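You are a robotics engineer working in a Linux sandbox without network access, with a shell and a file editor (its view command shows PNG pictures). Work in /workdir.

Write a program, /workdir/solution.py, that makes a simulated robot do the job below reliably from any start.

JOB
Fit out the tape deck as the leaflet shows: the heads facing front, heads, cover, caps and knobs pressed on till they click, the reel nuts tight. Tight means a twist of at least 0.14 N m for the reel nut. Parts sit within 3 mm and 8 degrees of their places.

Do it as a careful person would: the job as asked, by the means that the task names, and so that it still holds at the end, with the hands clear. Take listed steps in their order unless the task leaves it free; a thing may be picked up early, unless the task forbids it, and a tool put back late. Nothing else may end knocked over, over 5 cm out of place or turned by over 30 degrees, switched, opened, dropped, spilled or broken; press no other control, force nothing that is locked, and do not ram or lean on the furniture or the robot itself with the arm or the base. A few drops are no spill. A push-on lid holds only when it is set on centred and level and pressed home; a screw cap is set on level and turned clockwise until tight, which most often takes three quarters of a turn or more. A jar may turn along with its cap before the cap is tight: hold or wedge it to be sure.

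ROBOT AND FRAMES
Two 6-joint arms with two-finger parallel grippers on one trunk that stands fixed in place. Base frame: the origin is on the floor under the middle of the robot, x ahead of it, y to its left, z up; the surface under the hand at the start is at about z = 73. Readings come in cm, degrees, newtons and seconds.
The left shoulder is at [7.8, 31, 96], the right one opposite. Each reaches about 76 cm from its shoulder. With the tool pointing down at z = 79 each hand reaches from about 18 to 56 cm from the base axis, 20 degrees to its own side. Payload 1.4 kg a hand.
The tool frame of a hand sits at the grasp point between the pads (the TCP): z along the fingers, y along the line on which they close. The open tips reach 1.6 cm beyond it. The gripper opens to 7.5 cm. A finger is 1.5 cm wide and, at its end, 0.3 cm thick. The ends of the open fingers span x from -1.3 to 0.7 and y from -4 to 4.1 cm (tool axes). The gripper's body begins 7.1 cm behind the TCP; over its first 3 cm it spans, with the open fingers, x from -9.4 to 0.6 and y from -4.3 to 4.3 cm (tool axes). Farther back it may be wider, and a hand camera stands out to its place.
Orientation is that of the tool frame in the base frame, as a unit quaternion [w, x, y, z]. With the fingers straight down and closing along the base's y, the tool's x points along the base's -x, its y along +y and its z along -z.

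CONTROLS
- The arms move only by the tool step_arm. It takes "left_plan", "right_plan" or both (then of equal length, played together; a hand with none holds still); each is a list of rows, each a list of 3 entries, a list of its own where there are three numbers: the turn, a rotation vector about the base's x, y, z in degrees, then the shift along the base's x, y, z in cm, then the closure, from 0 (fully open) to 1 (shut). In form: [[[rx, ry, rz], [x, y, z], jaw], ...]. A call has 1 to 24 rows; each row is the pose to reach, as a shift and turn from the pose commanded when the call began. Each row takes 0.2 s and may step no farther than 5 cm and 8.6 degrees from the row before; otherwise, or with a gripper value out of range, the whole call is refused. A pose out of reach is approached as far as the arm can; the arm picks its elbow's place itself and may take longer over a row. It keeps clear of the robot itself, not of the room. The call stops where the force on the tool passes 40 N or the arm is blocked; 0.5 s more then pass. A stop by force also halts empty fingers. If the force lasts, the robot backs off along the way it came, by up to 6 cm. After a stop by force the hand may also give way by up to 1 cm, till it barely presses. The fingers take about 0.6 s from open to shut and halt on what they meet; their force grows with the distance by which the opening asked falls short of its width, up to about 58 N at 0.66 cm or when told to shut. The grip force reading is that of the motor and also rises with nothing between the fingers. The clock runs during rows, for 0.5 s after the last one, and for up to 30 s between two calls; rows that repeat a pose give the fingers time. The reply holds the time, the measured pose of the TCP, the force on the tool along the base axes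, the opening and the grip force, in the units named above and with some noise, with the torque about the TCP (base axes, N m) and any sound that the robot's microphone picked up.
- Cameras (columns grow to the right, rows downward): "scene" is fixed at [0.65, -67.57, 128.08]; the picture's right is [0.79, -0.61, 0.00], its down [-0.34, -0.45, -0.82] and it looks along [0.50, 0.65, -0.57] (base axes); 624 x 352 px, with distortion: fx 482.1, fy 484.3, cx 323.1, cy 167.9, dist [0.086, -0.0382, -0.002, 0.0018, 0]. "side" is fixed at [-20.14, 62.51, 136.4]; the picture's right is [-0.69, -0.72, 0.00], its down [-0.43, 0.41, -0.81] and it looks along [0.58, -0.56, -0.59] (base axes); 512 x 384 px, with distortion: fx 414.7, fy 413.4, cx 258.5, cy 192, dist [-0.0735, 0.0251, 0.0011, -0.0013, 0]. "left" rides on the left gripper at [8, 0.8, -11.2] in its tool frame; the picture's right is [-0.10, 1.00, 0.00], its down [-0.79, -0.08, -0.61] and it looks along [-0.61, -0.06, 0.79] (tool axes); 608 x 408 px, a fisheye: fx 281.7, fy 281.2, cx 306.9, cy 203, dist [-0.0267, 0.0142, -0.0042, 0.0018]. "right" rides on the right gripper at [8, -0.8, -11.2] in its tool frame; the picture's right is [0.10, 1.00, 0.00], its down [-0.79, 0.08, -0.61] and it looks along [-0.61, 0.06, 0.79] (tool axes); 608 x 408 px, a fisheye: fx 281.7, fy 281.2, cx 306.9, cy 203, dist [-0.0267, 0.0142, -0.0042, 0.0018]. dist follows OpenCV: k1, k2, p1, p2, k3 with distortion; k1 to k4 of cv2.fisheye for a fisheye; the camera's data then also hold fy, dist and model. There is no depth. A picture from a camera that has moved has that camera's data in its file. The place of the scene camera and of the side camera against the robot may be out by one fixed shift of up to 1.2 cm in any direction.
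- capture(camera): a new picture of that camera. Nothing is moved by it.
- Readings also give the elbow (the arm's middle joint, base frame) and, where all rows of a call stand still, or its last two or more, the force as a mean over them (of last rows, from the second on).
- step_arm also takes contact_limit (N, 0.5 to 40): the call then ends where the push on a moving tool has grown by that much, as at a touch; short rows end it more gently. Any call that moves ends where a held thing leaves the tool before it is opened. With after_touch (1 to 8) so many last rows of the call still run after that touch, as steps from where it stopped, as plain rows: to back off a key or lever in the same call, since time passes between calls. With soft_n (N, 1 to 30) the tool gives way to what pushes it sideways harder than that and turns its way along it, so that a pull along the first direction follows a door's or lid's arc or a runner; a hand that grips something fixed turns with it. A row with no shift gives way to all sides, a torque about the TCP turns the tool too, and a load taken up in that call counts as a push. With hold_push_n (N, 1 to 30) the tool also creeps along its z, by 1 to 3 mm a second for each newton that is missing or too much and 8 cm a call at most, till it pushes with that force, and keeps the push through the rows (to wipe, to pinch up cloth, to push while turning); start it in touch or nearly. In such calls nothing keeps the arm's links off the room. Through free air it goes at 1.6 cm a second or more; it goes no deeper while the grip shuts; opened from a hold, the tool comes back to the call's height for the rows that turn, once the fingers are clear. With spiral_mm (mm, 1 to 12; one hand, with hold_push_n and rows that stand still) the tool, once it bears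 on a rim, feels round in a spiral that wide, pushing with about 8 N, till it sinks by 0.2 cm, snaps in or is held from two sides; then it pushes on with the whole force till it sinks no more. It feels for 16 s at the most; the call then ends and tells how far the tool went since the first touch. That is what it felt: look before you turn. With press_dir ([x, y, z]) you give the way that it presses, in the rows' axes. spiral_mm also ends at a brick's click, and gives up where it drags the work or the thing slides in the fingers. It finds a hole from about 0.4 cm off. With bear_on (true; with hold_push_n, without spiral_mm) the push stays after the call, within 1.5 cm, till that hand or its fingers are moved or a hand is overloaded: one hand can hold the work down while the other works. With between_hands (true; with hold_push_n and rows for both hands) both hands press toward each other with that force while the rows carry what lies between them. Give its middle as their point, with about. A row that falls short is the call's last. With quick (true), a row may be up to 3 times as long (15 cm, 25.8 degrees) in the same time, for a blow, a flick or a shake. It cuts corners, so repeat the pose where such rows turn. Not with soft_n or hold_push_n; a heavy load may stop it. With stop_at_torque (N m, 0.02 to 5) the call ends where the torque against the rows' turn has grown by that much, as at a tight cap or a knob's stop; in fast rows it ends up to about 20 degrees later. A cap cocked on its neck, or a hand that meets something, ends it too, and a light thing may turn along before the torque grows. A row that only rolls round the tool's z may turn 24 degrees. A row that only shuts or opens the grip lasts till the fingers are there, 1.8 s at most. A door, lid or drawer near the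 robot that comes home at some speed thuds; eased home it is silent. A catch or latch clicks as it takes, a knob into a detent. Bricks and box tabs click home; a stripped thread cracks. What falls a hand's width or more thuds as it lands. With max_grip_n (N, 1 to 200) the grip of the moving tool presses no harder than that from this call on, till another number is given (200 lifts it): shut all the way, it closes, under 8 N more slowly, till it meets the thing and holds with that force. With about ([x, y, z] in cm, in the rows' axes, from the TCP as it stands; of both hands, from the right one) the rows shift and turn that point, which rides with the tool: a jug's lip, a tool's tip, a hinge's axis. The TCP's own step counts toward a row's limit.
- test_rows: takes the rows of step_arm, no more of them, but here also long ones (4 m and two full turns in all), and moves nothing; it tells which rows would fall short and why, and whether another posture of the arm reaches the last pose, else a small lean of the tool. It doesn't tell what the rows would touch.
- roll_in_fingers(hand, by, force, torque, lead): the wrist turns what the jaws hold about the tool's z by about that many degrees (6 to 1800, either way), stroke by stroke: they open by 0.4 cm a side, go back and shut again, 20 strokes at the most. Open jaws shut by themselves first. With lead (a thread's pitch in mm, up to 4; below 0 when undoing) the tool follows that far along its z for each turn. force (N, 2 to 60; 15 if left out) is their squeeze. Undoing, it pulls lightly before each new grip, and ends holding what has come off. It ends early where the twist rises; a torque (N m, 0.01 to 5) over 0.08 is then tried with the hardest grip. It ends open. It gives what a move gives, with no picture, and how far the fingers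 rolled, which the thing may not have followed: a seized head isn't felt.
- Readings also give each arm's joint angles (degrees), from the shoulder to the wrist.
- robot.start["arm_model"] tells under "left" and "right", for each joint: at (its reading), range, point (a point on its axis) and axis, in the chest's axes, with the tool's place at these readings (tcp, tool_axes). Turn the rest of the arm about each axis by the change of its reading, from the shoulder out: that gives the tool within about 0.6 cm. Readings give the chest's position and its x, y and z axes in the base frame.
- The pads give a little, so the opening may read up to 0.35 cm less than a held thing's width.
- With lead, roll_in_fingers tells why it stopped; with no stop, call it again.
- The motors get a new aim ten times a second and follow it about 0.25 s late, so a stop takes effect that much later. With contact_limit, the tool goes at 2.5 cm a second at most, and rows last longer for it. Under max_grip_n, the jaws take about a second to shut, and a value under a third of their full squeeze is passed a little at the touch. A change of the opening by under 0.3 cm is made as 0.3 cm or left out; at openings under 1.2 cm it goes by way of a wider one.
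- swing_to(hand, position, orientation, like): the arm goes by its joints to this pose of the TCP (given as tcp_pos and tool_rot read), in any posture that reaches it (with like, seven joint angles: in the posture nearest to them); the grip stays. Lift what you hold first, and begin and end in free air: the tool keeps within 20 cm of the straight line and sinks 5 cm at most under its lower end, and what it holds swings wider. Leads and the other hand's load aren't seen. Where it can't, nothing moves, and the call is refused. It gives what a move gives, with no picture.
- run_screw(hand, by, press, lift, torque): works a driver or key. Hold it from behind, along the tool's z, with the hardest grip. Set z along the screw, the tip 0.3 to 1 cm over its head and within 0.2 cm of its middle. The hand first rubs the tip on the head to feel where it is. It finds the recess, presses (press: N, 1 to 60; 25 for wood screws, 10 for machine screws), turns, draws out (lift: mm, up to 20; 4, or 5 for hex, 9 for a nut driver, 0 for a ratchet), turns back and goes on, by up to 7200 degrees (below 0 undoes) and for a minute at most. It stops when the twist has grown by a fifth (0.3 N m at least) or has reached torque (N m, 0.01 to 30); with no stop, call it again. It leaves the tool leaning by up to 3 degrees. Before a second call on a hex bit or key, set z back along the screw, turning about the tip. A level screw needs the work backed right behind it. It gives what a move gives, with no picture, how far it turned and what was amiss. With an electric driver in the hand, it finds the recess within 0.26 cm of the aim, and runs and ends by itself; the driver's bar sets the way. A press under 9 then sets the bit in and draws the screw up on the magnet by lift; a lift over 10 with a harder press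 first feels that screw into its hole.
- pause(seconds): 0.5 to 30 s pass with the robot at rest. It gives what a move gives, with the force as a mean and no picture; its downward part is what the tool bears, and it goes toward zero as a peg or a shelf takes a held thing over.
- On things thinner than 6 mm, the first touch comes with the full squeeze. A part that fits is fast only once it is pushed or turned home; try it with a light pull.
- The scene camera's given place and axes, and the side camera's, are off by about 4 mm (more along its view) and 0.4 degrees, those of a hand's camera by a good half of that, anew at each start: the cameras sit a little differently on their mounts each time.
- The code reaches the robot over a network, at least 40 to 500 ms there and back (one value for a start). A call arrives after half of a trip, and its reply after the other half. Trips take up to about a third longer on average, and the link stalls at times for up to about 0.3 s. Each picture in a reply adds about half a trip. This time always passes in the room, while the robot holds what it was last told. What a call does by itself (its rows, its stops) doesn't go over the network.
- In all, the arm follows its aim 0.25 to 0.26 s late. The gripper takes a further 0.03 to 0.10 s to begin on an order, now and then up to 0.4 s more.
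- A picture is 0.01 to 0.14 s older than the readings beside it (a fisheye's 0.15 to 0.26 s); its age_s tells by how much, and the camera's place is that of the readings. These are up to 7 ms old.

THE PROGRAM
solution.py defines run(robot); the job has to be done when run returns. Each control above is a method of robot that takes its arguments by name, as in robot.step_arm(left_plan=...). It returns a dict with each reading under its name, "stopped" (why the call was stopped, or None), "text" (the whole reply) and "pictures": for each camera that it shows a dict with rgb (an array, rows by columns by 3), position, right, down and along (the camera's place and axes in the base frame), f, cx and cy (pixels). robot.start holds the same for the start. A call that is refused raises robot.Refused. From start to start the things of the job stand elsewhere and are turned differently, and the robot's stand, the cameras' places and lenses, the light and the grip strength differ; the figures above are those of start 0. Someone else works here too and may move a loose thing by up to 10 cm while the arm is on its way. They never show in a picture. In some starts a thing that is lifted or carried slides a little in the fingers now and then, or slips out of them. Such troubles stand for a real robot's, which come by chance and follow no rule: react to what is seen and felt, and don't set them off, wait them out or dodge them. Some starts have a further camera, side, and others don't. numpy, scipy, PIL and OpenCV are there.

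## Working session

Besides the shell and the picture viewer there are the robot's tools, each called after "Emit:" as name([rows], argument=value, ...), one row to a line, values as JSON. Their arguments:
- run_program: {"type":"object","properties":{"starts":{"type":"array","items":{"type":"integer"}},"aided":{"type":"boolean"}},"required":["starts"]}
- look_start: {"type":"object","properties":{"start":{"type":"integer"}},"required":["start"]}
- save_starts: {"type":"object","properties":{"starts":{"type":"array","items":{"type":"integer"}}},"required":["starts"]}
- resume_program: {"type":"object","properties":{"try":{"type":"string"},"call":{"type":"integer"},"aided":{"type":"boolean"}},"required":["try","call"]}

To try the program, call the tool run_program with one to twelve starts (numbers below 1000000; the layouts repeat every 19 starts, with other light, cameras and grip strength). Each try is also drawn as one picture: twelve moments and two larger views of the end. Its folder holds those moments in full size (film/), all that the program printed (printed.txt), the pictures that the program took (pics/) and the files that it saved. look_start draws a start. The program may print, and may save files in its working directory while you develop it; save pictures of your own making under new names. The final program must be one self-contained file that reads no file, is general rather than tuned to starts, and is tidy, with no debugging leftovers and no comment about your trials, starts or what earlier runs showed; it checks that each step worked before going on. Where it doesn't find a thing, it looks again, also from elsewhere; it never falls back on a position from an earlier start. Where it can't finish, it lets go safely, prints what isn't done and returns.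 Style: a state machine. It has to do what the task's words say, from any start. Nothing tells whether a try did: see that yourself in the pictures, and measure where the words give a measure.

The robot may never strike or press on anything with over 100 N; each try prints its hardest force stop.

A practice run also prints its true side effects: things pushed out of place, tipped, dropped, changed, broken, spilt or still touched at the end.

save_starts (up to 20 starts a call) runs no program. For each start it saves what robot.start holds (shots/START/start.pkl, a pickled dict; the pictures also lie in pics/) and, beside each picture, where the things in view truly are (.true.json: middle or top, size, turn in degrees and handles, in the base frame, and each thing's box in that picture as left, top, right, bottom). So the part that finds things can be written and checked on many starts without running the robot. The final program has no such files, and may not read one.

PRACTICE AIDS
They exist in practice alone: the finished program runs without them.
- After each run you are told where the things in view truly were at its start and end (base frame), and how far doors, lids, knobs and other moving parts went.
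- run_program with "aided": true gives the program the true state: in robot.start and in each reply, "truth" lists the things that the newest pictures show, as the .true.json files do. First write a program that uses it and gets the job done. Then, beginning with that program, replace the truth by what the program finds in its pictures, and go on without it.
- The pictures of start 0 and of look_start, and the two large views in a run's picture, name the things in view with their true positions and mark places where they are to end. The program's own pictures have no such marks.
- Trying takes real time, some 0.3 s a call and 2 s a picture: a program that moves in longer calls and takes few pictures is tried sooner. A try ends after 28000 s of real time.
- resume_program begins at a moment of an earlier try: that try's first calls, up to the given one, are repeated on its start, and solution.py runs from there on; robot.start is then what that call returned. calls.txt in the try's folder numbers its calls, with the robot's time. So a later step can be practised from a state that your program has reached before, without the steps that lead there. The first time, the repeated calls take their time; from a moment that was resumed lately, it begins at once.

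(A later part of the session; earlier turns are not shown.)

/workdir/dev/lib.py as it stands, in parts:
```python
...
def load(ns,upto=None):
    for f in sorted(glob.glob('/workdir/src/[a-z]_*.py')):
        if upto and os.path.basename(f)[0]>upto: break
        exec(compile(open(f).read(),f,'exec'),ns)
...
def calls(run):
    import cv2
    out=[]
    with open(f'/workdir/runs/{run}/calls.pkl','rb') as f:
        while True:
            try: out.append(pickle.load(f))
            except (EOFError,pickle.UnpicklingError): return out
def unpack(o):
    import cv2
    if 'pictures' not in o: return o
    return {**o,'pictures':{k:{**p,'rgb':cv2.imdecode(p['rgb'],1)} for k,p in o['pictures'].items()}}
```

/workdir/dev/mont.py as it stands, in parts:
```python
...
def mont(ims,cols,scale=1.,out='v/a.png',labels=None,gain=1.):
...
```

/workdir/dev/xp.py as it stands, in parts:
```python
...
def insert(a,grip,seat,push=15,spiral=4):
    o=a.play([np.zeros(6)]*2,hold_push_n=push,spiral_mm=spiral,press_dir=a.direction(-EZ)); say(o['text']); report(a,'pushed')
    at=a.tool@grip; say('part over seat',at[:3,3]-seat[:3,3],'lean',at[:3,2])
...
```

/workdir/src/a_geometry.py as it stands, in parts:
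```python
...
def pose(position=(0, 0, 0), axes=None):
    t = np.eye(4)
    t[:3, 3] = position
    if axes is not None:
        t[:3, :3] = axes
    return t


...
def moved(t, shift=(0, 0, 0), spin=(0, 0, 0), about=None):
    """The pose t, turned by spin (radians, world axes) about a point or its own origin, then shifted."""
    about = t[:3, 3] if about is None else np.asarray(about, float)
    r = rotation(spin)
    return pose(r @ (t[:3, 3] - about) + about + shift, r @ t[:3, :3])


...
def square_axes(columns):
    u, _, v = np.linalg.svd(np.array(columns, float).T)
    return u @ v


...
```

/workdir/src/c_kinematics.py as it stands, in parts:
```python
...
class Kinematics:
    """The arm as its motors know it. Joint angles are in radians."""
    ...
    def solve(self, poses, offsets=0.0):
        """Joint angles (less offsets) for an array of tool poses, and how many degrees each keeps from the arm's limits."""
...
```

Emit:
run_program(starts=[0,19,38,57])

```text
start 0: the program ran to its end; ended at 209 s after 114 calls; force stops 0; side effects: none; picture: runs/011_start0/film.png
truly, at the start (base frame, cm): tape deck middle [44.4, 7.7, 78.7], turned -90.0 degrees; reel table middle [54.4, 31.2, 74.7], turned -90.0 degrees; full tape reel middle [52.4, 43.2, 77.7], turned -90.0 degrees; reel table middle [45.9, -20.8, 74.7], turned 85.0 degrees; empty tape reel middle [52.4, -27.8, 77.7], turned -90.0 degrees; guide roller middle [47.4, 35.3, 74.7], turned 56.0 degrees; guide roller middle [27.7, -22.9, 74.2], turned -114.0 degrees; pinch roller middle [53.2, -15.5, 74.7], turned 0.0 degrees; capstan sleeve middle [38.7, -16.6, 75.0], turned 85.0 degrees; reel nut middle [46.9, 30.5, 74.7], turned -90.0 degrees; reel nut middle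 [46.9, -15.1, 74.7], turned -90.0 degrees; roller cap middle [39.9, 35.7, 74.7], turned -90.0 degrees; roller cap middle [33.7, -14.5, 74.7], turned -90.0 degrees; roller cap middle [33.7, -20.3, 74.7], turned -90.0 degrees; control knob middle [39.9, 41.5, 74.7], turned -90.0 degrees; control knob middle [39.9, 47.3, 74.7], turned -90.0 degrees
truly, at the end (base frame, cm): tape deck middle [44.4, 7.7, 78.7], turned -90.0 degrees; reel table middle [54.4, 31.2, 74.7], turned -90.0 degrees; full tape reel middle [52.4, 43.2, 77.7], turned -90.0 degrees; reel table middle [49.4, -0.8, 80.0], turned 101.0 degrees; empty tape reel middle [48.8, -26.5, 77.0], turned -92.0 degrees; guide roller middle [47.4, 35.3, 74.7], turned 56.0 degrees; guide roller middle [27.7, -22.9, 74.2], turned -114.0 degrees; pinch roller middle [53.2, -15.5, 74.7], turned 0.0 degrees; capstan sleeve middle [38.7, -16.6, 75.0], turned 85.0 degrees; reel nut middle [46.9, 30.5, 74.7], turned -90.0 degrees; reel nut middle [45.5, -15.3, 74.7], turned -94.0 degrees; roller cap middle [39.9, 35.7, 74.7], turned -90.0 degrees; roller cap middle [33.7, -14.5, 74.7], turned -90.0 degrees; roller cap middle [33.7, -20.3, 74.7], turned -90.0 degrees; control knob middle [39.9, 41.5, 74.7], turned -90.0 degrees; control knob middle [39.9, 47.3, 74.7], turned -90.0 degrees

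start 19: the program ran to its end; ended at 125 s after 86 calls; force stops 0; side effects: none; picture: runs/011_start19/film.png
truly, at the start (base frame, cm): tape deck middle [44.4, 7.7, 78.7], turned -90.0 degrees; reel table middle [54.4, 31.2, 74.7], turned -90.0 degrees; full tape reel middle [52.4, 43.2, 77.7], turned -90.0 degrees; reel table middle [45.9, -20.8, 74.7], turned 85.0 degrees; empty tape reel middle [52.4, -27.8, 77.7], turned -90.0 degrees; guide roller middle [47.4, 35.3, 74.7], turned 56.0 degrees; guide roller middle [27.7, -22.9, 74.2], turned -114.0 degrees; pinch roller middle [53.2, -15.5, 74.7], turned 0.0 degrees; capstan sleeve middle [38.7, -16.6, 75.0], turned 85.0 degrees; reel nut middle [46.9, 30.5, 74.7], turned -90.0 degrees; reel nut middle [46.9, -15.1, 74.7], turned -90.0 degrees; roller cap middle [39.9, 35.7, 74.7], turned -90.0 degrees; roller cap middle [33.7, -14.5, 74.7], turned -90.0 degrees; roller cap middle [33.7, -20.3, 74.7], turned -90.0 degrees; control knob middle [39.9, 41.5, 74.7], turned -90.0 degrees; control knob middle [39.9, 47.3, 74.7], turned -90.0 degrees
truly, at the end (base frame, cm): tape deck middle [44.4, 7.7, 78.7], turned -90.0 degrees; reel table middle [49.4, 16.1, 80.0], turned -108.0 degrees; full tape reel middle [52.3, 43.2, 77.7], turned -89.0 degrees; reel table middle [45.9, -20.8, 74.7], turned 85.0 degrees; empty tape reel middle [52.4, -27.8, 77.7], turned -90.0 degrees; guide roller middle [47.4, 35.3, 74.7], turned 56.0 degrees; guide roller middle [27.7, -22.9, 74.2], turned -114.0 degrees; pinch roller middle [53.2, -15.5, 74.7], turned 0.0 degrees; capstan sleeve middle [38.7, -16.6, 75.0], turned 85.0 degrees; reel nut middle [46.9, 30.5, 74.7], turned -90.0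 degrees; reel nut middle [46.9, -15.1, 74.7], turned -90.0 degrees; roller cap middle [39.9, 35.7, 74.7], turned -90.0 degrees; roller cap middle [33.7, -14.5, 74.7], turned -90.0 degrees; roller cap middle [33.7, -20.3, 74.7], turned -90.0 degrees; control knob middle [39.9, 41.5, 74.7], turned -90.0 degrees; control knob middle [39.9, 47.3, 74.7], turned -90.0 degrees

start 38: the program ran to its end; ended at 132 s after 66 calls; force stops 0; side effects: none; picture: runs/011_start38/film.png
truly, at the start (base frame, cm): tape deck middle [44.4, 7.7, 78.7], turned -90.0 degrees; reel table middle [54.4, 31.2, 74.7], turned -90.0 degrees; full tape reel middle [52.4, 43.2, 77.7], turned -90.0 degrees; reel table middle [45.9, -20.8, 74.7], turned 85.0 degrees; empty tape reel middle [52.4, -27.8, 77.7], turned -90.0 degrees; guide roller middle [47.4, 35.3, 74.7], turned 56.0 degrees; guide roller middle [27.7, -22.9, 74.2], turned -114.0 degrees; pinch roller middle [53.2, -15.5, 74.7], turned 0.0 degrees; capstan sleeve middle [38.7, -16.6, 75.0], turned 85.0 degrees; reel nut middle [46.9, 30.5, 74.7], turned -90.0 degrees; reel nut middle [46.9, -15.1, 74.7], turned -90.0 degrees; roller cap middle [39.9, 35.7, 74.7], turned -90.0 degrees; roller cap middle [33.7, -14.5, 74.7], turned -90.0 degrees; roller cap middle [33.7, -20.3, 74.7], turned -90.0 degrees; control knob middle [39.9, 41.5, 74.7], turned -90.0 degrees; control knob middle [39.9, 47.3, 74.7], turned -90.0 degrees
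truly, at the end (base frame, cm): tape deck middle [44.4, 7.7, 78.7], turned -90.0 degrees; reel table middle [54.4, 31.2, 74.7], turned -90.0 degrees; full tape reel middle [52.4, 43.2, 77.7], turned -90.0 degrees; reel table middle [45.9, -20.8, 74.7], turned 85.0 degrees; empty tape reel middle [52.4, -27.8, 77.7], turned -90.0 degrees; guide roller middle [47.4, 35.3, 74.7], turned 56.0 degrees; guide roller middle [27.7, -22.9, 74.2], turned -114.0 degrees; pinch roller middle [53.2, -15.5, 74.7], turned 0.0 degrees; capstan sleeve middle [38.7, -16.6, 75.0], turned 85.0 degrees; reel nut middle [46.9, 30.5, 74.7], turned -90.0 degrees; reel nut middle [46.9, -15.1, 74.7], turned -90.0 degrees; roller cap middle [39.9, 35.7, 74.7], turned -90.0 degrees; roller cap middle [33.7, -14.5, 74.7], turned -90.0 degrees; roller cap middle [33.7, -20.3, 74.7], turned -90.0 degrees; control knob middle [39.9, 41.5, 74.7], turned -90.0 degrees; control knob middle [39.9, 47.3, 74.7], turned -90.0 degrees

start 57: the program ran to its end; ended at 34 s after 24 calls; force stops 0; side effects: none; picture: runs/011_start57/film.png
truly, at the start (base frame, cm): tape deck middle [44.4, 7.7, 78.7], turned -90.0 degrees; reel table middle [54.4, 31.2, 74.7], turned -90.0 degrees; full tape reel middle [52.4, 43.2, 77.7], turned -90.0 degrees; reel table middle [45.9, -20.8, 74.7], turned 85.0 degrees; empty tape reel middle [52.4, -27.8, 77.7], turned -90.0 degrees; guide roller middle [47.4, 35.3, 74.7], turned 56.0 degrees; guide roller middle [27.7, -22.9, 74.2], turned -114.0 degrees; pinch roller middle [53.2, -15.5, 74.7], turned 0.0 degrees; capstan sleeve middle [38.7, -16.6, 75.0], turned 85.0 degrees; reel nut middle [46.9, 30.5, 74.7], turned -90.0 degrees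; reel nut middle [46.9, -15.1, 74.7], turned -90.0 degrees; roller cap middle [39.9, 35.7, 74.7], turned -90.0 degrees; roller cap middle [33.7, -14.5, 74.7], turned -90.0 degrees; roller cap middle [33.7, -20.3, 74.7], turned -90.0 degrees; control knob middle [39.9, 41.5, 74.7], turned -90.0 degrees; control knob middle [39.9, 47.3, 74.7], turned -90.0 degrees
truly, at the end (base frame, cm): tape deck middle [44.4, 7.7, 78.7], turned -90.0 degrees; reel table middle [54.4, 31.2, 74.7], turned -90.0 degrees; full tape reel middle [52.4, 43.2, 77.7], turned -90.0 degrees; reel table middle [45.9, -20.8, 74.7], turned 85.0 degrees; empty tape reel middle [52.4, -27.8, 77.7], turned -90.0 degrees; guide roller middle [47.4, 35.3, 74.7], turned 56.0 degrees; guide roller middle [27.7, -22.9, 74.2], turned -114.0 degrees; pinch roller middle [53.2, -15.5, 74.7], turned 0.0 degrees; capstan sleeve middle [38.7, -16.6, 75.0], turned 85.0 degrees; reel nut middle [46.9, 30.5, 74.7], turned -90.0 degrees; reel nut middle [46.9, -15.1, 74.7], turned -90.0 degrees; roller cap middle [39.9, 35.7, 74.7], turned -90.0 degrees; roller cap middle [33.7, -14.5, 74.7], turned -90.0 degrees; roller cap middle [33.7, -20.3, 74.7], turned -90.0 degrees; control knob middle [39.9, 41.5, 74.7], turned -90.0 degrees; control knob middle [39.9, 47.3, 74.7], turned -90.0 degrees
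```

```bash
cd /workdir; grep -v '^look.*True' runs/011_start0/log.txt | cut -c1-330 | head -48; echo; grep -v '^look.*True' runs/011_start19/log.txt | cut -c1-300 | head -44 | tail -40
```

```text
bearings right True [0. 0. 5.] 0.2000089989154428
bearings left True [ 0.03 -0.02  5.  ] 0.0620852810122619
===== table
track table [28.5   1.48  0.  ] [-0.   -0.02  0.  ] [0.58]
track table [28.49  1.46  0.  ] [-0.01 -0.02  0.  ] [0.61]
near 13 t 18.1 tip [28.61  1.49  2.13] F [0.0, 0.5, 0.8] w 6.99 0.0 None
down 14 t 19.0 tip [28.51  1.34  1.05] F [-7.5, -1.5, 8.9] w 6.99 0.0 None
want [28.49  1.46  1.  ]
settled 14 t 19.0 tip [28.51  1.34  1.05] F [-7.5, -1.5, 8.9] w 6.99 0.0 None
shut 15 t 21.2 tip [28.44  1.46  0.91] F [-2.5, -1.5, 3.2] w 4.91 21.9 None
lift 16 t 22.4 tip [28.48  1.27  3.69] F [0.2, 0.2, -3.7] w 4.91 21.7 None
in hand [-0.04  0.    0.18] [-0.26 -0.45  0.  ] [0.65]
hover 19 t 26.6 tip [ 8.58  4.83 11.4 ] F [1.3, 0.7, 0.8] w 4.91 21.6 None
in hand [ 0.01  0.   -0.02] [ 0.05  0.09 -0.  ] [0.64]
part over seat [-0.02 -0.09  5.12] lean [ 0. -0.  1.]
lowered 21 t 30.4 tip [8.38 5.04 6.26] F [-4.6, -3.5, -0.1] w 4.91 22.4 stopped in row 5 (right hand): the force on the tool changed by as much as was asked; the commanded pose now lies on the row's line, as far along as the tool got
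{'stopped': "stopped in row 5 (right hand): the force on the tool changed by as much as was asked; the commanded pose now lies on the row's line, as far along as the tool got", 'stopped in row 5 (right hand)': "the force on the tool changed by as much as was asked; the commanded pose now lies on the row's line, as far along as t
open 22 t 32.4 tip [8.37 4.94 6.27] F [0.9, 1.5, 0.2] w 6.4 0.0 None
seen [-0.03 -0.01 -0.08] [0.65]
high 25 t 39.1 tip [35.51  0.21 13.53] F [-0.5, 1.8, 4.1] w 2.96 0.0 None
[-6.0, 28.3, 0.0, 165.9, -87.8, 84.5, 89.7]
look 26 False [27 72] [0 0]
track reel [35.35  8.45  3.2 ] [-0.15  0.45  0.  ] [0.15]
low 27 t 40.9 tip [35.51  0.32 13.53] F [-0.3, -0.2, -3.3] w 2.96 0.1 None
look 28 False [21 73] [0 0]
reel seen [ 0.06 -0.01 -0.05] [0.16]
in 31 t 44.5 tip [35.48  0.55 13.21] F [-0.8, 0.2, 2.4] w 2.96 0.0 None
want [35.25  4.54  3.94]
shut 32 t 46.9 tip [35.52  0.61 13.31] F [0.4, -0.1, 0.3] w 0.0 0.1 None
lifted 33 t 47.9 tip [35.48  0.7  13.25] F [-0.3, -0.6, 3.3] w 0.0 0.1 None
up 34 t 48.9 tip [35.51  0.89 13.35] F [-0.1, 0.5, -2.5] w 0.0 0.0 None
over 35 t 52.1 tip [16.22  2.39 11.93] F [-3.0, -0.4, 3.7] w 0.0 0.2 None
[4.0, 59.4, 0.0, 116.4, -85.8, 22.0, 91.9] {'stopped': None}
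own estimate [0.02 0.13 3.81] [-0.   -0.01  1.  ]
own picture [0.01 0.15 3.8 ] [-0. -0.  1.] [-0.01]
observer [ 0.   -0.18  3.63] [-0.   -0.01  1.  ] [0.06]
now [-0.11 -0.08  3.2 ]
lowered 43 t 61.5 tip [15.96  3.09  7.56] F [0.1, -0.5, 3.2] w 0.0 0.1 None
{'stopped': None} part over seat [-0.09  0.11 -0.45]
open 45 t 63.2 tip [16.    3.18  7.64] F [-1.4, -1.1, 2.3] w 1.99 0.0 None
back 46 t 64.7 tip [19.7   1.91  7.48] F [2.1, 0.9, -3.7] w 1.99 0.1 None
reel ends [-0.    0.01 -0.09] [ 0.   -0.01  1.  ] [0.15]
===== nut
track nut [22.84  2.53  0.  ] [0.04 0.03 0.  ] [0.7]
look 53 False [36 96] [107 127]
track nut [22.69  2.5   0.  ] [-0.15 -0.03  0.  ] [0.66]
near 54 t 77.1 tip [22.84  2.39  2.21] F [3.4, 1.2, -1.0] w 4.49 0.1 None
down 55 t 78.1 tip [22.77  2.48  1.17] F [-3.0, -1.5, 2.6] w 4.49 0.1 None

track table [-23.5    9.95   0.  ] [-0.   -0.01  0.  ] [0.71]
near 13 t 17.4 tip [-23.5   10.11   2.29] F [-2.2, 0.7, 1.8] w 7.01 0.0 None
down 14 t 18.4 tip [-23.5    9.91   0.99] F [0.2, 0.2, 0.9] w 7.01 0.0 None
want [-23.5    9.95   1.  ]
settled 14 t 18.4 tip [-23.5    9.91   0.99] F [0.2, 0.2, 0.9] w 7.01 0.0 None
shut 15 t 20.2 tip [-23.56   9.95   0.88] F [-0.3, 0.3, 1.6] w 5.3 21.5 None
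lift 16 t 21.4 tip [-23.56   9.9    3.57] F [0.2, -0.3, -1.3] w 5.3 20.8 None
in hand [-0.02  0.    0.03] [0.28 0.56 0.  ] [0.67]
hover 19 t 25.4 tip [-8.38  5.03 11.46] F [2.1, 0.2, 2.4] w 5.3 21.4 None
in hand [-0.1  -0.02  0.13] [-0.19 -0.9  -0.  ] [0.69]
part over seat [-0.04  0.22  4.98] lean [ 0.   -0.02  1.  ]
lowered 24 t 32.5 tip [-8.6   4.89  6.19] F [0.5, 0.2, 1.5] w 5.3 21.6 stopped in row 5 (left hand): the force on the tool changed by as much as was asked; the commanded pose now lies on the row's line, as far along as the tool got
{'stopped': "stopped in row 5 (left hand): the force on the tool changed by as much as was asked; the commanded pose now lies on the row's line, as far along as the tool got", 'stopped in row 5 (left hand)': "the force on the tool changed by as much as was asked; the commanded pose now lies on the r
open 25 t 33.7 tip [-8.61  4.9   6.2 ] F [1.0, 0.5, 0.1] w 6.41 0.0 None
seen [ 0.03 -0.01 -0.11] [0.7]
high 28 t 40.3 tip [-35.53   0.1   12.45] F [-0.6, -0.6, 3.1] w 2.95 0.1 None
[-39.9, 41.6, 0.0, 150.1, -86.8, 51.8, 86.2]
track reel [-35.45   7.94   3.2 ] [ 0.05 -0.06  0.  ] [0.78]
low 30 t 41.9 tip [-35.46  -0.08  11.57] F [0.8, -0.5, 1.3] w 2.95 0.1 None
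reel seen [ 0.03 -0.03  0.03] [0.78]
in 34 t 45.5 tip [-35.63   0.43  10.69] F [0.0, -0.4, 3.1] w 2.95 0.1 None
want [-35.35   4.03   3.94]
shut 35 t 47.9 tip [-35.51   0.43  10.34] F [0.2, 1.4, -1.7] w 0.0 1.3 None
lifted 36 t 48.9 tip [-35.65   0.59  10.42] F [-0.9, -0.1, 2.3] w 0.0 1.0 None
up 37 t 49.9 tip [-35.73   0.93  10.6 ] F [-0.5, 0.0, -2.1] w 0.0 0.6 None
over 38 t 52.8 tip [-24.66   0.15  14.39] F [0.6, -0.2, -3.3] w 0.0 1.1 None
[-31.3, 44.7, 0.0, 119.2, -32.8, 2.9, 57.4] {'stopped': None, 'left hand out of reach, approached as far as the arm can': 'row 8 (row 8: joint 5 at its end (1 is at the shoulder); short by 0.3 cm and 2.0 degrees)'}
own estimate [0.17 0.29 4.12] [ 0.01 -0.01  1.  ]
own picture [0.17 0.29 4.12] [0.01 0.01 1.  ] [0.03]
observer [0.16 0.27 4.06] [ 0.   -0.01  1.  ] [-0.06]
now [0.12 0.04 3.18]
lowered 47 t 63.9 tip [-15.58   2.97   8.49] F [-0.9, -0.4, 4.0] w 0.0 0.8 None
{'stopped': None, 'left hand out of reach, approached as far as the arm can': 'row 3 (row 3: joint 4, 5 at its end (1 is at the shoulder); short by 1.2 cm and 1.0 degrees)'} part over seat [0.05 0.1  0.65]
open 49 t 65.6 tip [-15.6    2.96   8.46] F [-0.3, 1.0, 3.4] w 1.99 0.1 None
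back 50 t 66.6 tip [-15.69   2.92   8.46] F [0.3, -0.3, 3.2] w 1.99 0.0 None
reel ends [-0.   -0.   -0.02] [-0.  0.  1.] [0.14]
===== nut
track nut [-22.87   2.47   0.  ] [-0.07 -0.03  0.  ] [0.66]
track nut [-22.87   2.47   0.  ] [0.   0.01 0.  ] [0.76]
near 58 t 76.2 tip [-15.63   2.83  18.56] F [3.2, -0.2, -2.7] w 4.51 0.1 None
```

```bash
cd /workdir && grep -v '^look.*True' runs/011_start38/log.txt | cut -c1-300; echo; cut -c1-250 runs/011_start57/log.txt
```

```text
bearings right True [0. 0. 5.] 0.20000659404495186
bearings left True [ 0.03 -0.03  5.  ] 0.09618821572024548
===== head
track head [-33.79 -10.69   1.  ] [0.01 0.01 0.  ] [0.61]
track head [-33.79 -10.67   1.  ] [0.   0.01 0.  ] [0.68]
near 13 t 15.4 tip [-33.82 -10.54   3.02] F [1.3, 0.5, 0.7] w 3.19 0.0 None
down 14 t 16.4 tip [-33.7  -10.74   1.81] F [0.6, 0.6, 0.8] w 3.19 0.0 None
want [-33.79 -10.67   1.8 ]
settled 14 t 16.4 tip [-33.7  -10.74   1.81] F [0.6, 0.6, 0.8] w 3.19 0.0 None
shut 15 t 18.1 tip [-33.75 -10.76   1.81] F [0.2, 0.8, -0.2] w 1.95 20.0 None
lift 16 t 19.3 tip [-33.77 -10.79   4.62] F [0.0, -0.1, -2.2] w 1.95 20.2 None
in hand [0.45 0.01 0.47] [-0.08 -0.8  -0.  ] [0.38]
hover 19 t 24.3 tip [ 3.21 -5.11  8.54] F [-0.5, 0.4, 1.0] w 1.92 23.8 None
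in hand [-0.24  0.01  0.32] [-0.03 -1.27 -0.  ] [0.51]
part over seat [0.   0.31 1.05] lean [ 0.   -0.02  1.  ]
lowered 23 t 28.1 tip [ 3.3  -5.1   8.24] F [-2.9, 2.4, 0.4] w 1.92 23.4 stopped in row 2 (left hand): the force on the tool changed by as much as was asked; the commanded pose now lies on the row's line, as far along as the tool got
{'stopped': "stopped in row 2 (left hand): the force on the tool changed by as much as was asked; the commanded pose now lies on the row's line, as far along as the tool got", 'stopped in row 2 (left hand)': "the force on the tool changed by as much as was asked; the commanded pose now lies on the r
spiral 24 t 45.5 tip [ 3.69 -5.43  8.08] F [6.0, -2.1, 7.0] w 1.92 24.0 None
{'stopped': None, 'the left tool went since the first touch': [-0.14, -0.18, -0.06]} part over seat [ 0.29 -0.02  0.66]
open 25 t 46.6 tip [ 4.01 -6.5   7.71] F [0.4, 0.9, 1.9] w 2.73 0.1 None
seen [-0.    0.    0.15] [0.07]
===== head
track head [-22.17 -10.68   1.  ] [0.03 0.02 0.  ] [0.55]
track head [-22.21 -10.67   1.  ] [-0.04  0.01  0.  ] [0.59]
near 32 t 54.3 tip [-22.21 -10.65   2.98] F [0.6, -0.7, 3.2] w 3.22 0.0 None
down 33 t 55.2 tip [-22.2  -10.66   1.79] F [-0.2, 0.8, 3.3] w 3.22 0.1 None
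want [-22.21 -10.67   1.8 ]
settled 33 t 55.2 tip [-22.2  -10.66   1.79] F [-0.2, 0.8, 3.3] w 3.22 0.1 None
shut 34 t 56.9 tip [-22.21 -10.64   1.83] F [-0.3, -1.0, 0.0] w 1.95 23.4 None
lift 35 t 58.1 tip [-22.25 -10.68   4.79] F [1.4, 0.1, -3.8] w 1.95 23.9 None
in hand [-0.34 -0.    0.38] [ 0.05 -0.3  -0.  ] [0.61]
hover 38 t 62.7 tip [-3.51 -5.72  8.11] F [1.5, -1.3, 0.6] w 1.95 23.4 None
in hand [ 0.31  0.01 -0.41] [-0.07  0.19  0.  ] [0.59]
part over seat [ 0.01 -0.49  1.36] lean [0. 0. 1.]
lowered 43 t 68.0 tip [-3.27 -5.19  7.28] F [0.6, -0.6, -1.9] w 1.95 23.7 stopped in row 2 (left hand): the force on the tool changed by as much as was asked; the commanded pose now lies on the row's line, as far along as the tool got
{'stopped': "stopped in row 2 (left hand): the force on the tool changed by as much as was asked; the commanded pose now lies on the row's line, as far along as the tool got", 'stopped in row 2 (left hand)': "the force on the tool changed by as much as was asked; the commanded pose now lies on the r
spiral 44 t 85.3 tip [-3.12 -5.17  6.57] F [-2.2, -0.3, 13.7] w 1.95 24.0 None
{'stopped': None, 'the left tool went since the first touch': [-0.16, -0.17, -0.51]} part over seat [ 0.32  0.1  -0.02]
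open 45 t 86.8 tip [-3.86 -5.19  6.3 ] F [-2.1, 0.0, 10.9] w 2.73 0.0 None
seen [ 0.   -0.   -0.12] [0.11]
===== cover
track cover [40.17 -7.43  0.  ] [-0.03  0.07  0.  ] [0.82]
down 52 t 96.2 tip [40.11 -4.36  1.62] F [-0.9, -0.2, 2.0] w 6.01 0.1 None
shut 53 t 98.5 tip [40.17 -4.33  1.56] F [-0.4, -0.2, 2.8] w 3.16 22.0 None
look 56 False [95 95] [102 199]
in hand [-0.1   0.    0.17] [ 0.02  0.21 -0.  ] [0.66]
hover 57 t 104.8 tip [ 7.51 -4.98 14.07] F [-5.2, -3.6, -1.4] w 3.16 22.2 None
look 61 False [92 92] [102 198]
in hand [-0.06  0.    0.02] [-0.06  0.37 -0.  ] [0.64]
part over seat [ 4.55 -0.14  6.83] lean [0.01 0.01 1.  ]
lowered 62 t 109.8 tip [ 6.92 -4.66 12.53] F [-4.2, -3.3, -1.5] w 3.16 22.1 None
{'stopped': None, 'right hand out of reach, approached as far as the arm can': 'row 2 (row 2: joint 6 at its end (1 is at the shoulder); short by 1.0 cm and 0.0 degrees)'} part over seat [ 4.03 -0.03  5.79]
spiral 63 t 129.5 tip [ 6.78 -4.35  7.98] F [-2.1, -1.9, 10.2] w 3.1 21.9 None
{'stopped': None, 'right hand out of reach, approached as far as the arm can': 'row 2 (row 2: joint 6 at its end (1 is at the shoulder); short by 0.0 cm and 0.0 degrees)', 'the right tool went since the first touch': [0.24, 0.32, -0.47]} part over seat [3.87 0.34 1.27]
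open 64 t 130.7 tip [ 7.27 -4.96  7.41] F [-0.1, -0.2, 1.6] w 4.4 0.0 None
seen [-0.    0.   -0.04] [0.14]

bearings right True [0. 0. 5.] 0.20000924174002385
look 3 True [107 145] [276 286]
bearings left True [ 0.04 -0.02  5.  ] 0.028398788991953288
look 7 True [101 101] [328 336]
look 10 False [3 5] [47 66]
camera test 11 t 16.5 tip [-1.03 12.55  8.79] F [2.0, 3.8, 1.6] w 0.86 0.1 stopped in row 9 (right hand): the force on the tool changed by as much as was asked; the commanded pose now lies on the row's line, as far along as the tool got
[[ 0.   -1.   -0.   -1.06]
 [-0.42 -0.    0.91 11.24]
 [-0.91 -0.   -0.42  4.51]
 [ 0.    0.    0.    1.  ]]
look 14 False [0 0] [15 27]
camera test 15 t 20.4 tip [-1.03 13.85 14.75] F [2.3, 2.0, -1.3] w 0.86 0.0 stopped in row 1 (right hand): the force on the tool changed by as much as was asked; the commanded pose now lies on the row's line, as far along as the tool got
[[-0.01 -1.    0.   -1.07]
 [-0.26  0.    0.96 12.45]
 [-0.96  0.01 -0.26 10.25]
 [ 0.    0.    0.    1.  ]]
look 18 False [0 0] [39 50]
rail test 19 t 28.0 tip [-0.56 10.51 10.77] F [3.3, 2.9, -1.5] w 1.25 0.1 stopped in row 8 (right hand): the force on the tool changed by as much as was asked; the commanded pose now lies on the row's line, as far along as the tool got
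[[-1.    0.01  0.   -0.5 ]
 [ 0.   -0.01  1.    9.03]
 [ 0.01  1.    0.01  5.75]
 [ 0.    0.    0.    1.  ]]
look 22 True [0 0] [ 98 119]
rail test 23 t 33.4 tip [ 0.18  4.65 10.72] F [0.3, 1.2, -2.1] w 1.25 0.1 stopped in row 6 (right hand): the force on the tool changed by as much as was asked; the commanded pose now lies on the row's line, as far along as the tool got
[[-1.   -0.02  0.03  0.2 ]
 [ 0.03 -0.01  1.    3.16]
 [-0.02  1.    0.01  5.71]
 [ 0.    0.    0.    1.  ]]
```

```bash
cd /workdir && cat > dev/dbg.py <<'EOF'
import sys; sys.path.insert(0,'/workdir/dev')
from lib import *; from mont import mont
c=calls('011_start57')
for k in (11,15,19,23): o=c[k][2]; print(k,o['right_joint angles'],o['right_tcp_pos'],[v for kk,v in o.items() if 'reach' in kk],len(c[k][1]['right_plan']))
print(c[0][2]['arm_model']['right']['range'])
c=calls('011_start38')
ims=[unpack(c[k][2])['pictures'] for k in range(len(c)) if c[k][0]=='capture' and 16<k<48]
print([k for k in range(len(c)) if c[k][0]=='capture' and 16<k<48])
mont([list(p.values())[0]['rgb'][::-1,::-1,::-1][190:370,200:410] for p in ims],4,2.2)
EOF
python dev/dbg.py; ls runs/011_start57/film
```

```text
11 [45.5, 59.3, 0.0, 70.2, -4.6, 132.1, 24.0] [56.64, 7.55, 83.2] [] 11
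15 [45.8, 54.9, 0.0, 73.6, -15.3, 136.1, 16.7] [57.91, 7.52, 88.96] [] 11
19 [46.8, 67.3, 0.0, 97.4, -74.6, 139.3, 89.4] [54.31, 7.18, 84.08] [] 10
23 [53.2, 62.6, 0.0, 109.6, -81.8, 145.0, 91.1] [47.98, 7.57, 84.65] [] 9
[[-148.0, 173.0], [-88.0, 118.0], [0.0, 0.0], [2.0, 175.0], [-88.0, 88.0], [2.0, 178.0], [-118.0, 118.0]]
[18, 22, 27, 29, 31, 37, 42, 47]
00_0s.png
01_5s.png
02_5s.png
03_13s.png
04_13s.png
05_18s.png
06_18s.png
07_24s.png
08_24s.png
09_30s.png
10_30s.png
11_34s.png
```

View /workdir/v/a.png

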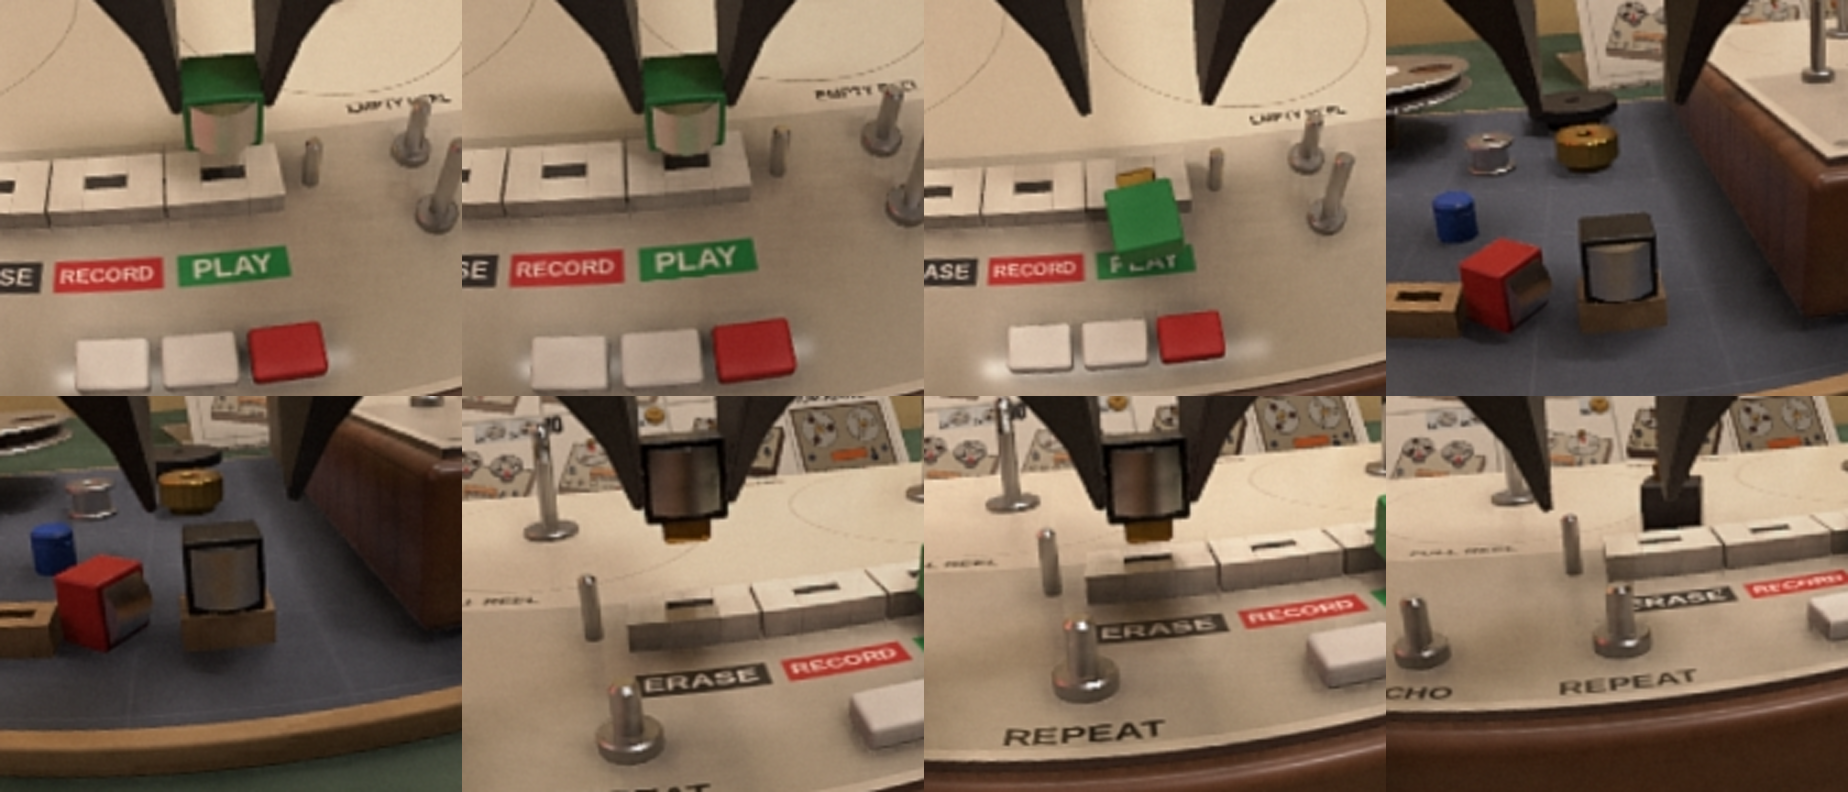

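View /workdir/runs/011_start57/film.png

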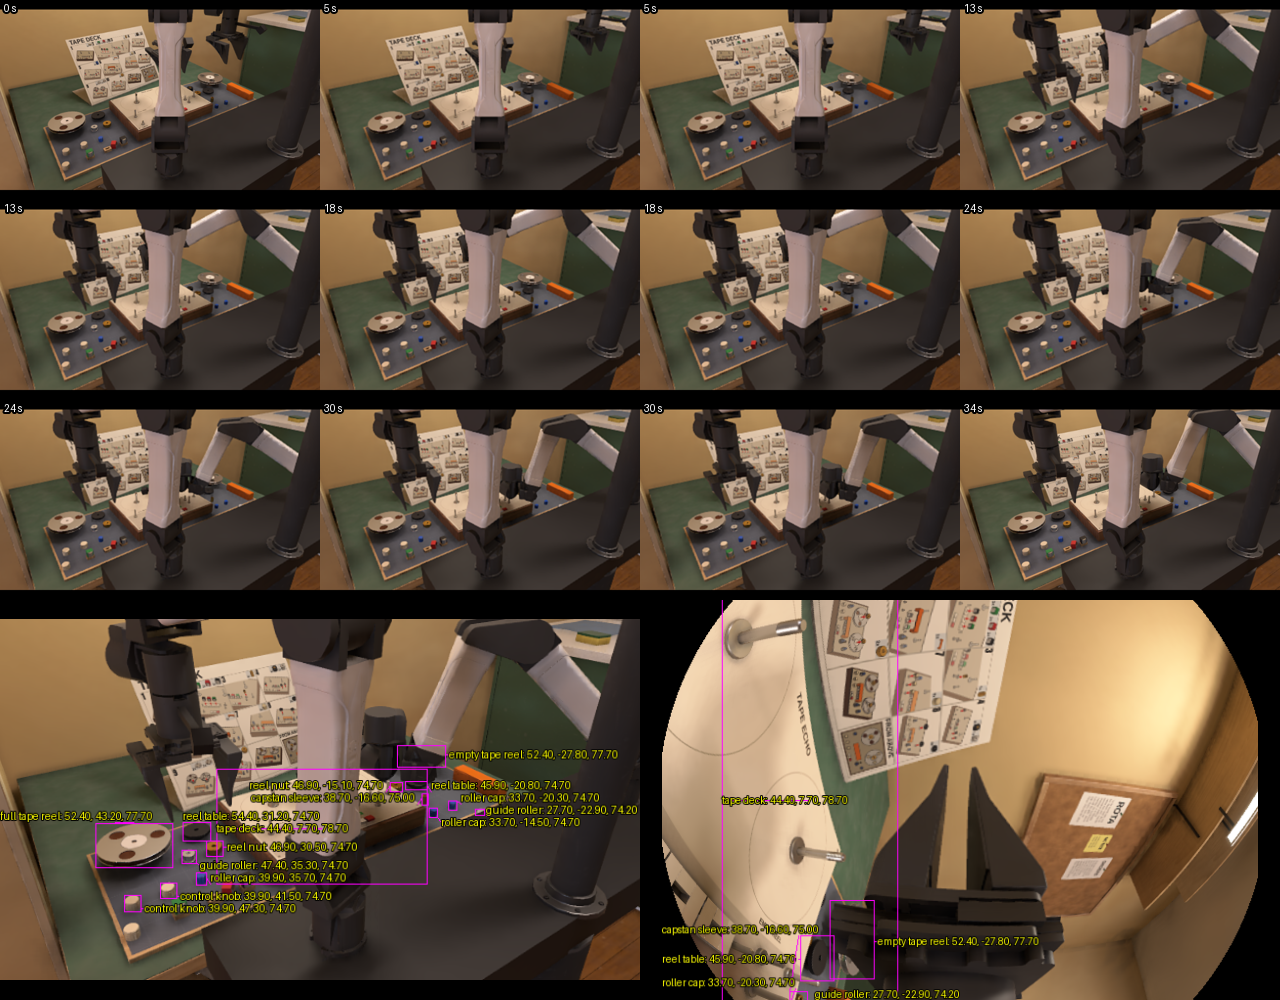

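```bash
cd /workdir
cat > dev/fric3.py <<'EOF'
import sys; sys.path.insert(0,'/workdir/dev')
from lib import *; load(globals(),'g')
np.set_printoptions(suppress=True,precision=2,linewidth=200)
def toolp(o,side):
    q=o[side+'_tool_rot']; return pose(o[side+'_tcp_pos'],Rotation.from_quat(q[1:]+q[:1]).as_matrix())
def series(run,side):
    c=calls(run); st=c[0][2]; K=Kinematics(st['arm_model'][side],pose(st['chest position'],square_axes(st['chest axes'])))
    cmd=toolp(st,side); out=[]
    for name,kw,o in c[1:]:
        if name!='step_arm' or side+'_plan' not in kw: continue
        r=kw[side+'_plan'][-1]; cmd=moved(cmd,r[1],np.radians(r[0]))
        out.append((np.degrees(K.solve(cmd)[0][0]),np.degrees(K.solve(toolp(o,side))[0][0]),cmd,toolp(o,side),len(kw[side+'_plan']),np.array(o[side+'_joint angles'])[JOINTS]))
    return out
if __name__=='__main__':
    s=series('009_start0','right')
    for k in range(14,52):
        qc,qm,cmd,m,n,qr=s[k]; print(n,'dcmd',qc-s[k-1][0],'dq',qm-s[k-1][1],'lag',qc-qm,'err',(m-cmd)[:3,3])
EOF
python dev/fric3.py
```

```text
9 dcmd [-39.24 -54.1   92.93 -43.17 -11.81 -34.26] dq [-39.02 -53.16  92.51 -43.08 -11.18 -33.72] lag [-0.09 -0.57  0.42  0.11 -0.44 -0.36] err [ 0.2  -0.04 -0.15]
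1 dcmd [ 0.77 -1.33  0.89  0.42 -0.2   0.31] dq [ 0.55 -1.21  0.77  0.5  -0.45  0.14] lag [ 0.13 -0.69  0.54  0.02 -0.19 -0.19] err [ 0.23 -0.12 -0.16]
1 dcmd [-0.1  -0.23  0.53 -0.3  -0.13 -0.  ] dq [-0.03 -0.19  0.17  0.02 -0.01 -0.03] lag [ 0.05 -0.73  0.9  -0.3  -0.31 -0.16] err [ 0.29 -0.11 -0.04]
1 dcmd [-0.49  0.3   0.22  0.03 -0.52  2.56] dq [-0.36 -0.06  0.66 -0.11 -0.53  2.09] lag [-0.08 -0.37  0.46 -0.16 -0.3   0.31] err [ 0.16 -0.06 -0.02]
1 dcmd [-0.05 -0.31  0.51 -0.13 -0.1  -0.24] dq [-0.04 -0.32  0.77 -0.14  0.17  0.01] lag [-0.08 -0.37  0.2  -0.14 -0.57  0.06] err [ 0.01 -0.12 -0.15]
1 dcmd [ 0.62 -0.38  0.22 -0.12  0.18  0.96] dq [ 0.46 -0.45  0.15  0.    0.01  0.59] lag [ 0.08 -0.3   0.27 -0.26 -0.4   0.42] err [ 0.02 -0.2  -0.08]
1 dcmd [0. 0. 0. 0. 0. 0.] dq [ 0.   -0.01  0.04 -0.03  0.    0.  ] lag [ 0.08 -0.29  0.23 -0.24 -0.4   0.42] err [ 0.01 -0.2  -0.09]
1 dcmd [ 0.27  0.59  0.73 -1.45  0.57  0.6 ] dq [-0.01 -0.07  1.19 -1.36 -0.1   0.37] lag [ 0.36  0.37 -0.23 -0.32  0.26  0.65] err [-0.19 -0.2   0.1 ]
1 dcmd [-0.05  0.27 -0.13  0.05 -0.15 -0.07] dq [ 0.1   0.17 -0.03 -0.27  0.01  0.11] lag [ 0.21  0.47 -0.33 -0.    0.1   0.46] err [-0.11 -0.14  0.13]
1 dcmd [ 0.15 -0.4   0.82 -0.64 -0.17  0.03] dq [ 0.27  0.    0.28 -0.19 -0.01  0.26] lag [ 0.09  0.07  0.21 -0.45 -0.07  0.23] err [-0.04 -0.1   0.11]
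1 dcmd [-0.56 -3.42  4.45 -2.12 -0.06  0.61] dq [-0.4  -3.06  4.09 -1.73 -0.01  0.37] lag [-0.07 -0.3   0.57 -0.84 -0.11  0.46] err [-0.05 -0.02  0.03]
4 dcmd [ 25.35  -7.     8.19 -15.15  14.34  26.85] dq [ 24.85  -7.03   8.61 -15.83  13.65  26.6 ] lag [ 0.43 -0.26  0.15 -0.17  0.58  0.71] err [ 0.06 -0.16 -0.11]
1 dcmd [ 1.89  2.6  -2.65  1.19  1.22  1.16] dq [ 1.73  2.53 -2.42  0.62  0.98  1.37] lag [ 0.59 -0.2  -0.07  0.4   0.81  0.5 ] err [ 0.16 -0.13 -0.11]
1 dcmd [-0.41 -0.28  0.31  0.11 -0.24 -0.38] dq [-0.2  -0.21  0.28 -0.08 -0.04  0.05] lag [ 0.38 -0.27 -0.04  0.59  0.62  0.07] err [ 0.19  0.02 -0.1 ]
1 dcmd [-0.36 -2.79  2.23  0.1  -0.32 -0.22] dq [ 0.   -2.64  2.05  0.55  0.24 -0.07] lag [ 0.01 -0.42  0.14  0.15  0.05 -0.08] err [ 0.08  0.05 -0.15]
1 dcmd [ 0.47  0.66 -1.    0.24  0.05 -0.1 ] dq [ 0.36  0.09 -0.73  0.12 -0.02 -0.17] lag [ 0.12  0.15 -0.13  0.27  0.13 -0.02] err [ 0.06 -0.01  0.06]
1 dcmd [ 0.24 -0.36  0.36  0.12  0.26  0.19] dq [ 0.28 -0.    0.21  0.09  0.17  0.15] lag [ 0.08 -0.22  0.02  0.3   0.22  0.03] err [ 0.09  0.06 -0.07]
1 dcmd [0. 0. 0. 0. 0. 0.] dq [ 0.    0.01  0.01 -0.02  0.    0.  ] lag [ 0.08 -0.22  0.01  0.32  0.22  0.03] err [ 0.09  0.06 -0.08]
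1 dcmd [ 1.48 -1.16 -1.38  1.85  1.73  2.47] dq [ 1.47 -0.85 -1.21  1.48  1.56  2.01] lag [ 0.09 -0.54 -0.16  0.7   0.39  0.48] err [ 0.1   0.08 -0.31]
1 dcmd [-1.83  3.47 -2.04 -1.9  -1.53 -2.21] dq [-1.57  2.8  -1.93 -1.07 -1.06 -1.15] lag [-0.16  0.13 -0.27 -0.14 -0.09 -0.59] err [-0.22  0.03 -0.09]
1 dcmd [-0.54 -0.22 -0.52  1.15 -0.48 -1.25] dq [-0.34  0.02 -0.52  0.46  0.02 -1.2 ] lag [-0.36 -0.11 -0.26  0.55 -0.58 -0.64] err [ 0.    0.14 -0.12]
1 dcmd [-0.17 -0.35  0.37 -0.12 -0.13 -0.03] dq [-0.44 -0.21 -0.    0.22 -0.45 -0.18] lag [-0.09 -0.25  0.11  0.21 -0.26 -0.49] err [ 0.1   0.07 -0.06]
2 dcmd [-1.62 -1.8   6.04 -2.88  6.57 11.2 ] dq [-1.47 -1.51  5.58 -2.17  6.27 10.58] lag [-0.24 -0.53  0.57 -0.49  0.04  0.13] err [ 0.01  0.17 -0.09]
1 dcmd [-0.15  0.84  1.62 -3.29  0.49 -0.52] dq [-0.21  0.43  2.37 -3.97  0.38 -0.1 ] lag [-0.18 -0.13 -0.18  0.19  0.16 -0.28] err [-0.11  0.15 -0.15]
1 dcmd [-0.51 -2.4   0.8   1.44 -0.4  -0.68] dq [-0.29 -2.03  0.46  1.07  0.03 -0.24] lag [-0.41 -0.49  0.15  0.56 -0.26 -0.72] err [ 0.15  0.33 -0.1 ]
1 dcmd [ 1.38  0.58 -1.85  2.8   1.65  1.31] dq [ 0.93  0.13 -1.53  2.83  1.05  0.56] lag [ 0.04 -0.04 -0.16  0.52  0.34  0.03] err [ 0.07  0.11 -0.04]
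1 dcmd [-0.12 -0.37  0.56 -0.39 -0.15 -0.06] dq [-0.05 -0.1   0.06  0.03 -0.03 -0.04] lag [-0.03 -0.31  0.34  0.11  0.21  0.01] err [0.15 0.16 0.02]
1 dcmd [ 1.63  1.38 -1.08  0.32  0.88  0.56] dq [ 1.65  0.9  -0.3   0.11  0.88  0.4 ] lag [-0.05  0.17 -0.44  0.31  0.21  0.16] err [-0.13  0.02 -0.1 ]
1 dcmd [0. 0. 0. 0. 0. 0.] dq [-0.04 -0.04  0.02 -0.03 -0.12 -0.01] lag [-0.01  0.21 -0.46  0.35  0.33  0.17] err [-0.13  0.03 -0.09]
1 dcmd [ 2.85  3.2  -4.28  1.84  2.01  2.27] dq [ 2.98  3.23 -4.39  1.8   2.16  2.44] lag [-0.14  0.19 -0.35  0.39  0.19 -0.  ] err [-0.09  0.12 -0.03]
1 dcmd [ 0.03  0.13  0.29 -0.47  0.04  0.15] dq [-0.    0.21 -0.03 -0.04 -0.06  0.04] lag [-0.11  0.12 -0.04 -0.04  0.28  0.11] err [-0.09  0.12  0.03]
1 dcmd [ 0.12  0.1  -0.2  -0.04 -0.06 -0.17] dq [ 0.11  0.12 -0.15 -0.05  0.1   0.07] lag [-0.11  0.1  -0.09 -0.03  0.12 -0.13] err [-0.09  0.08  0.  ]
1 dcmd [ 0.05 -0.22  0.21  0.1   0.16  0.02] dq [-0.01 -0.08  0.04  0.03 -0.01 -0.01] lag [-0.04 -0.04  0.08  0.04  0.29 -0.1 ] err [0.   0.14 0.01]
4 dcmd [-10.19  12.85 -21.77  25.39  -3.09  20.85] dq [-10.21  12.78 -21.61  25.22  -2.55  20.62] lag [-0.03  0.02 -0.07  0.21 -0.25  0.14] err [ 0.06 -0.04 -0.  ]
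1 dcmd [-0.21  3.63 -6.64  4.57 -0.17 -2.31] dq [-0.12  3.14 -5.98  4.21 -0.07 -1.64] lag [-0.11  0.52 -0.73  0.58 -0.35 -0.54] err [-0.06 -0.01  0.03]
1 dcmd [-0.04  0.11 -0.17  0.17  0.03 -0.  ] dq [-0.08  0.07 -0.   -0.08 -0.02 -0.08] lag [-0.08  0.56 -0.9   0.83 -0.3  -0.47] err [-0.03 -0.02 -0.01]
1 dcmd [ 0.51 -0.1   0.92 -0.93  0.33  0.53] dq [ 0.26  0.48 -0.22  0.2   0.06  0.05] lag [ 0.17 -0.02  0.25 -0.3  -0.03  0.01] err [ 0.04 -0.12  0.09]
1 dcmd [-0.01 -0.24  0.51 -0.37 -0.03 -0.16] dq [ 0.05 -0.05  0.12 -0.06  0.01  0.05] lag [ 0.11 -0.2   0.64 -0.61 -0.06 -0.2 ] err [ 0.09 -0.06  0.14]
```

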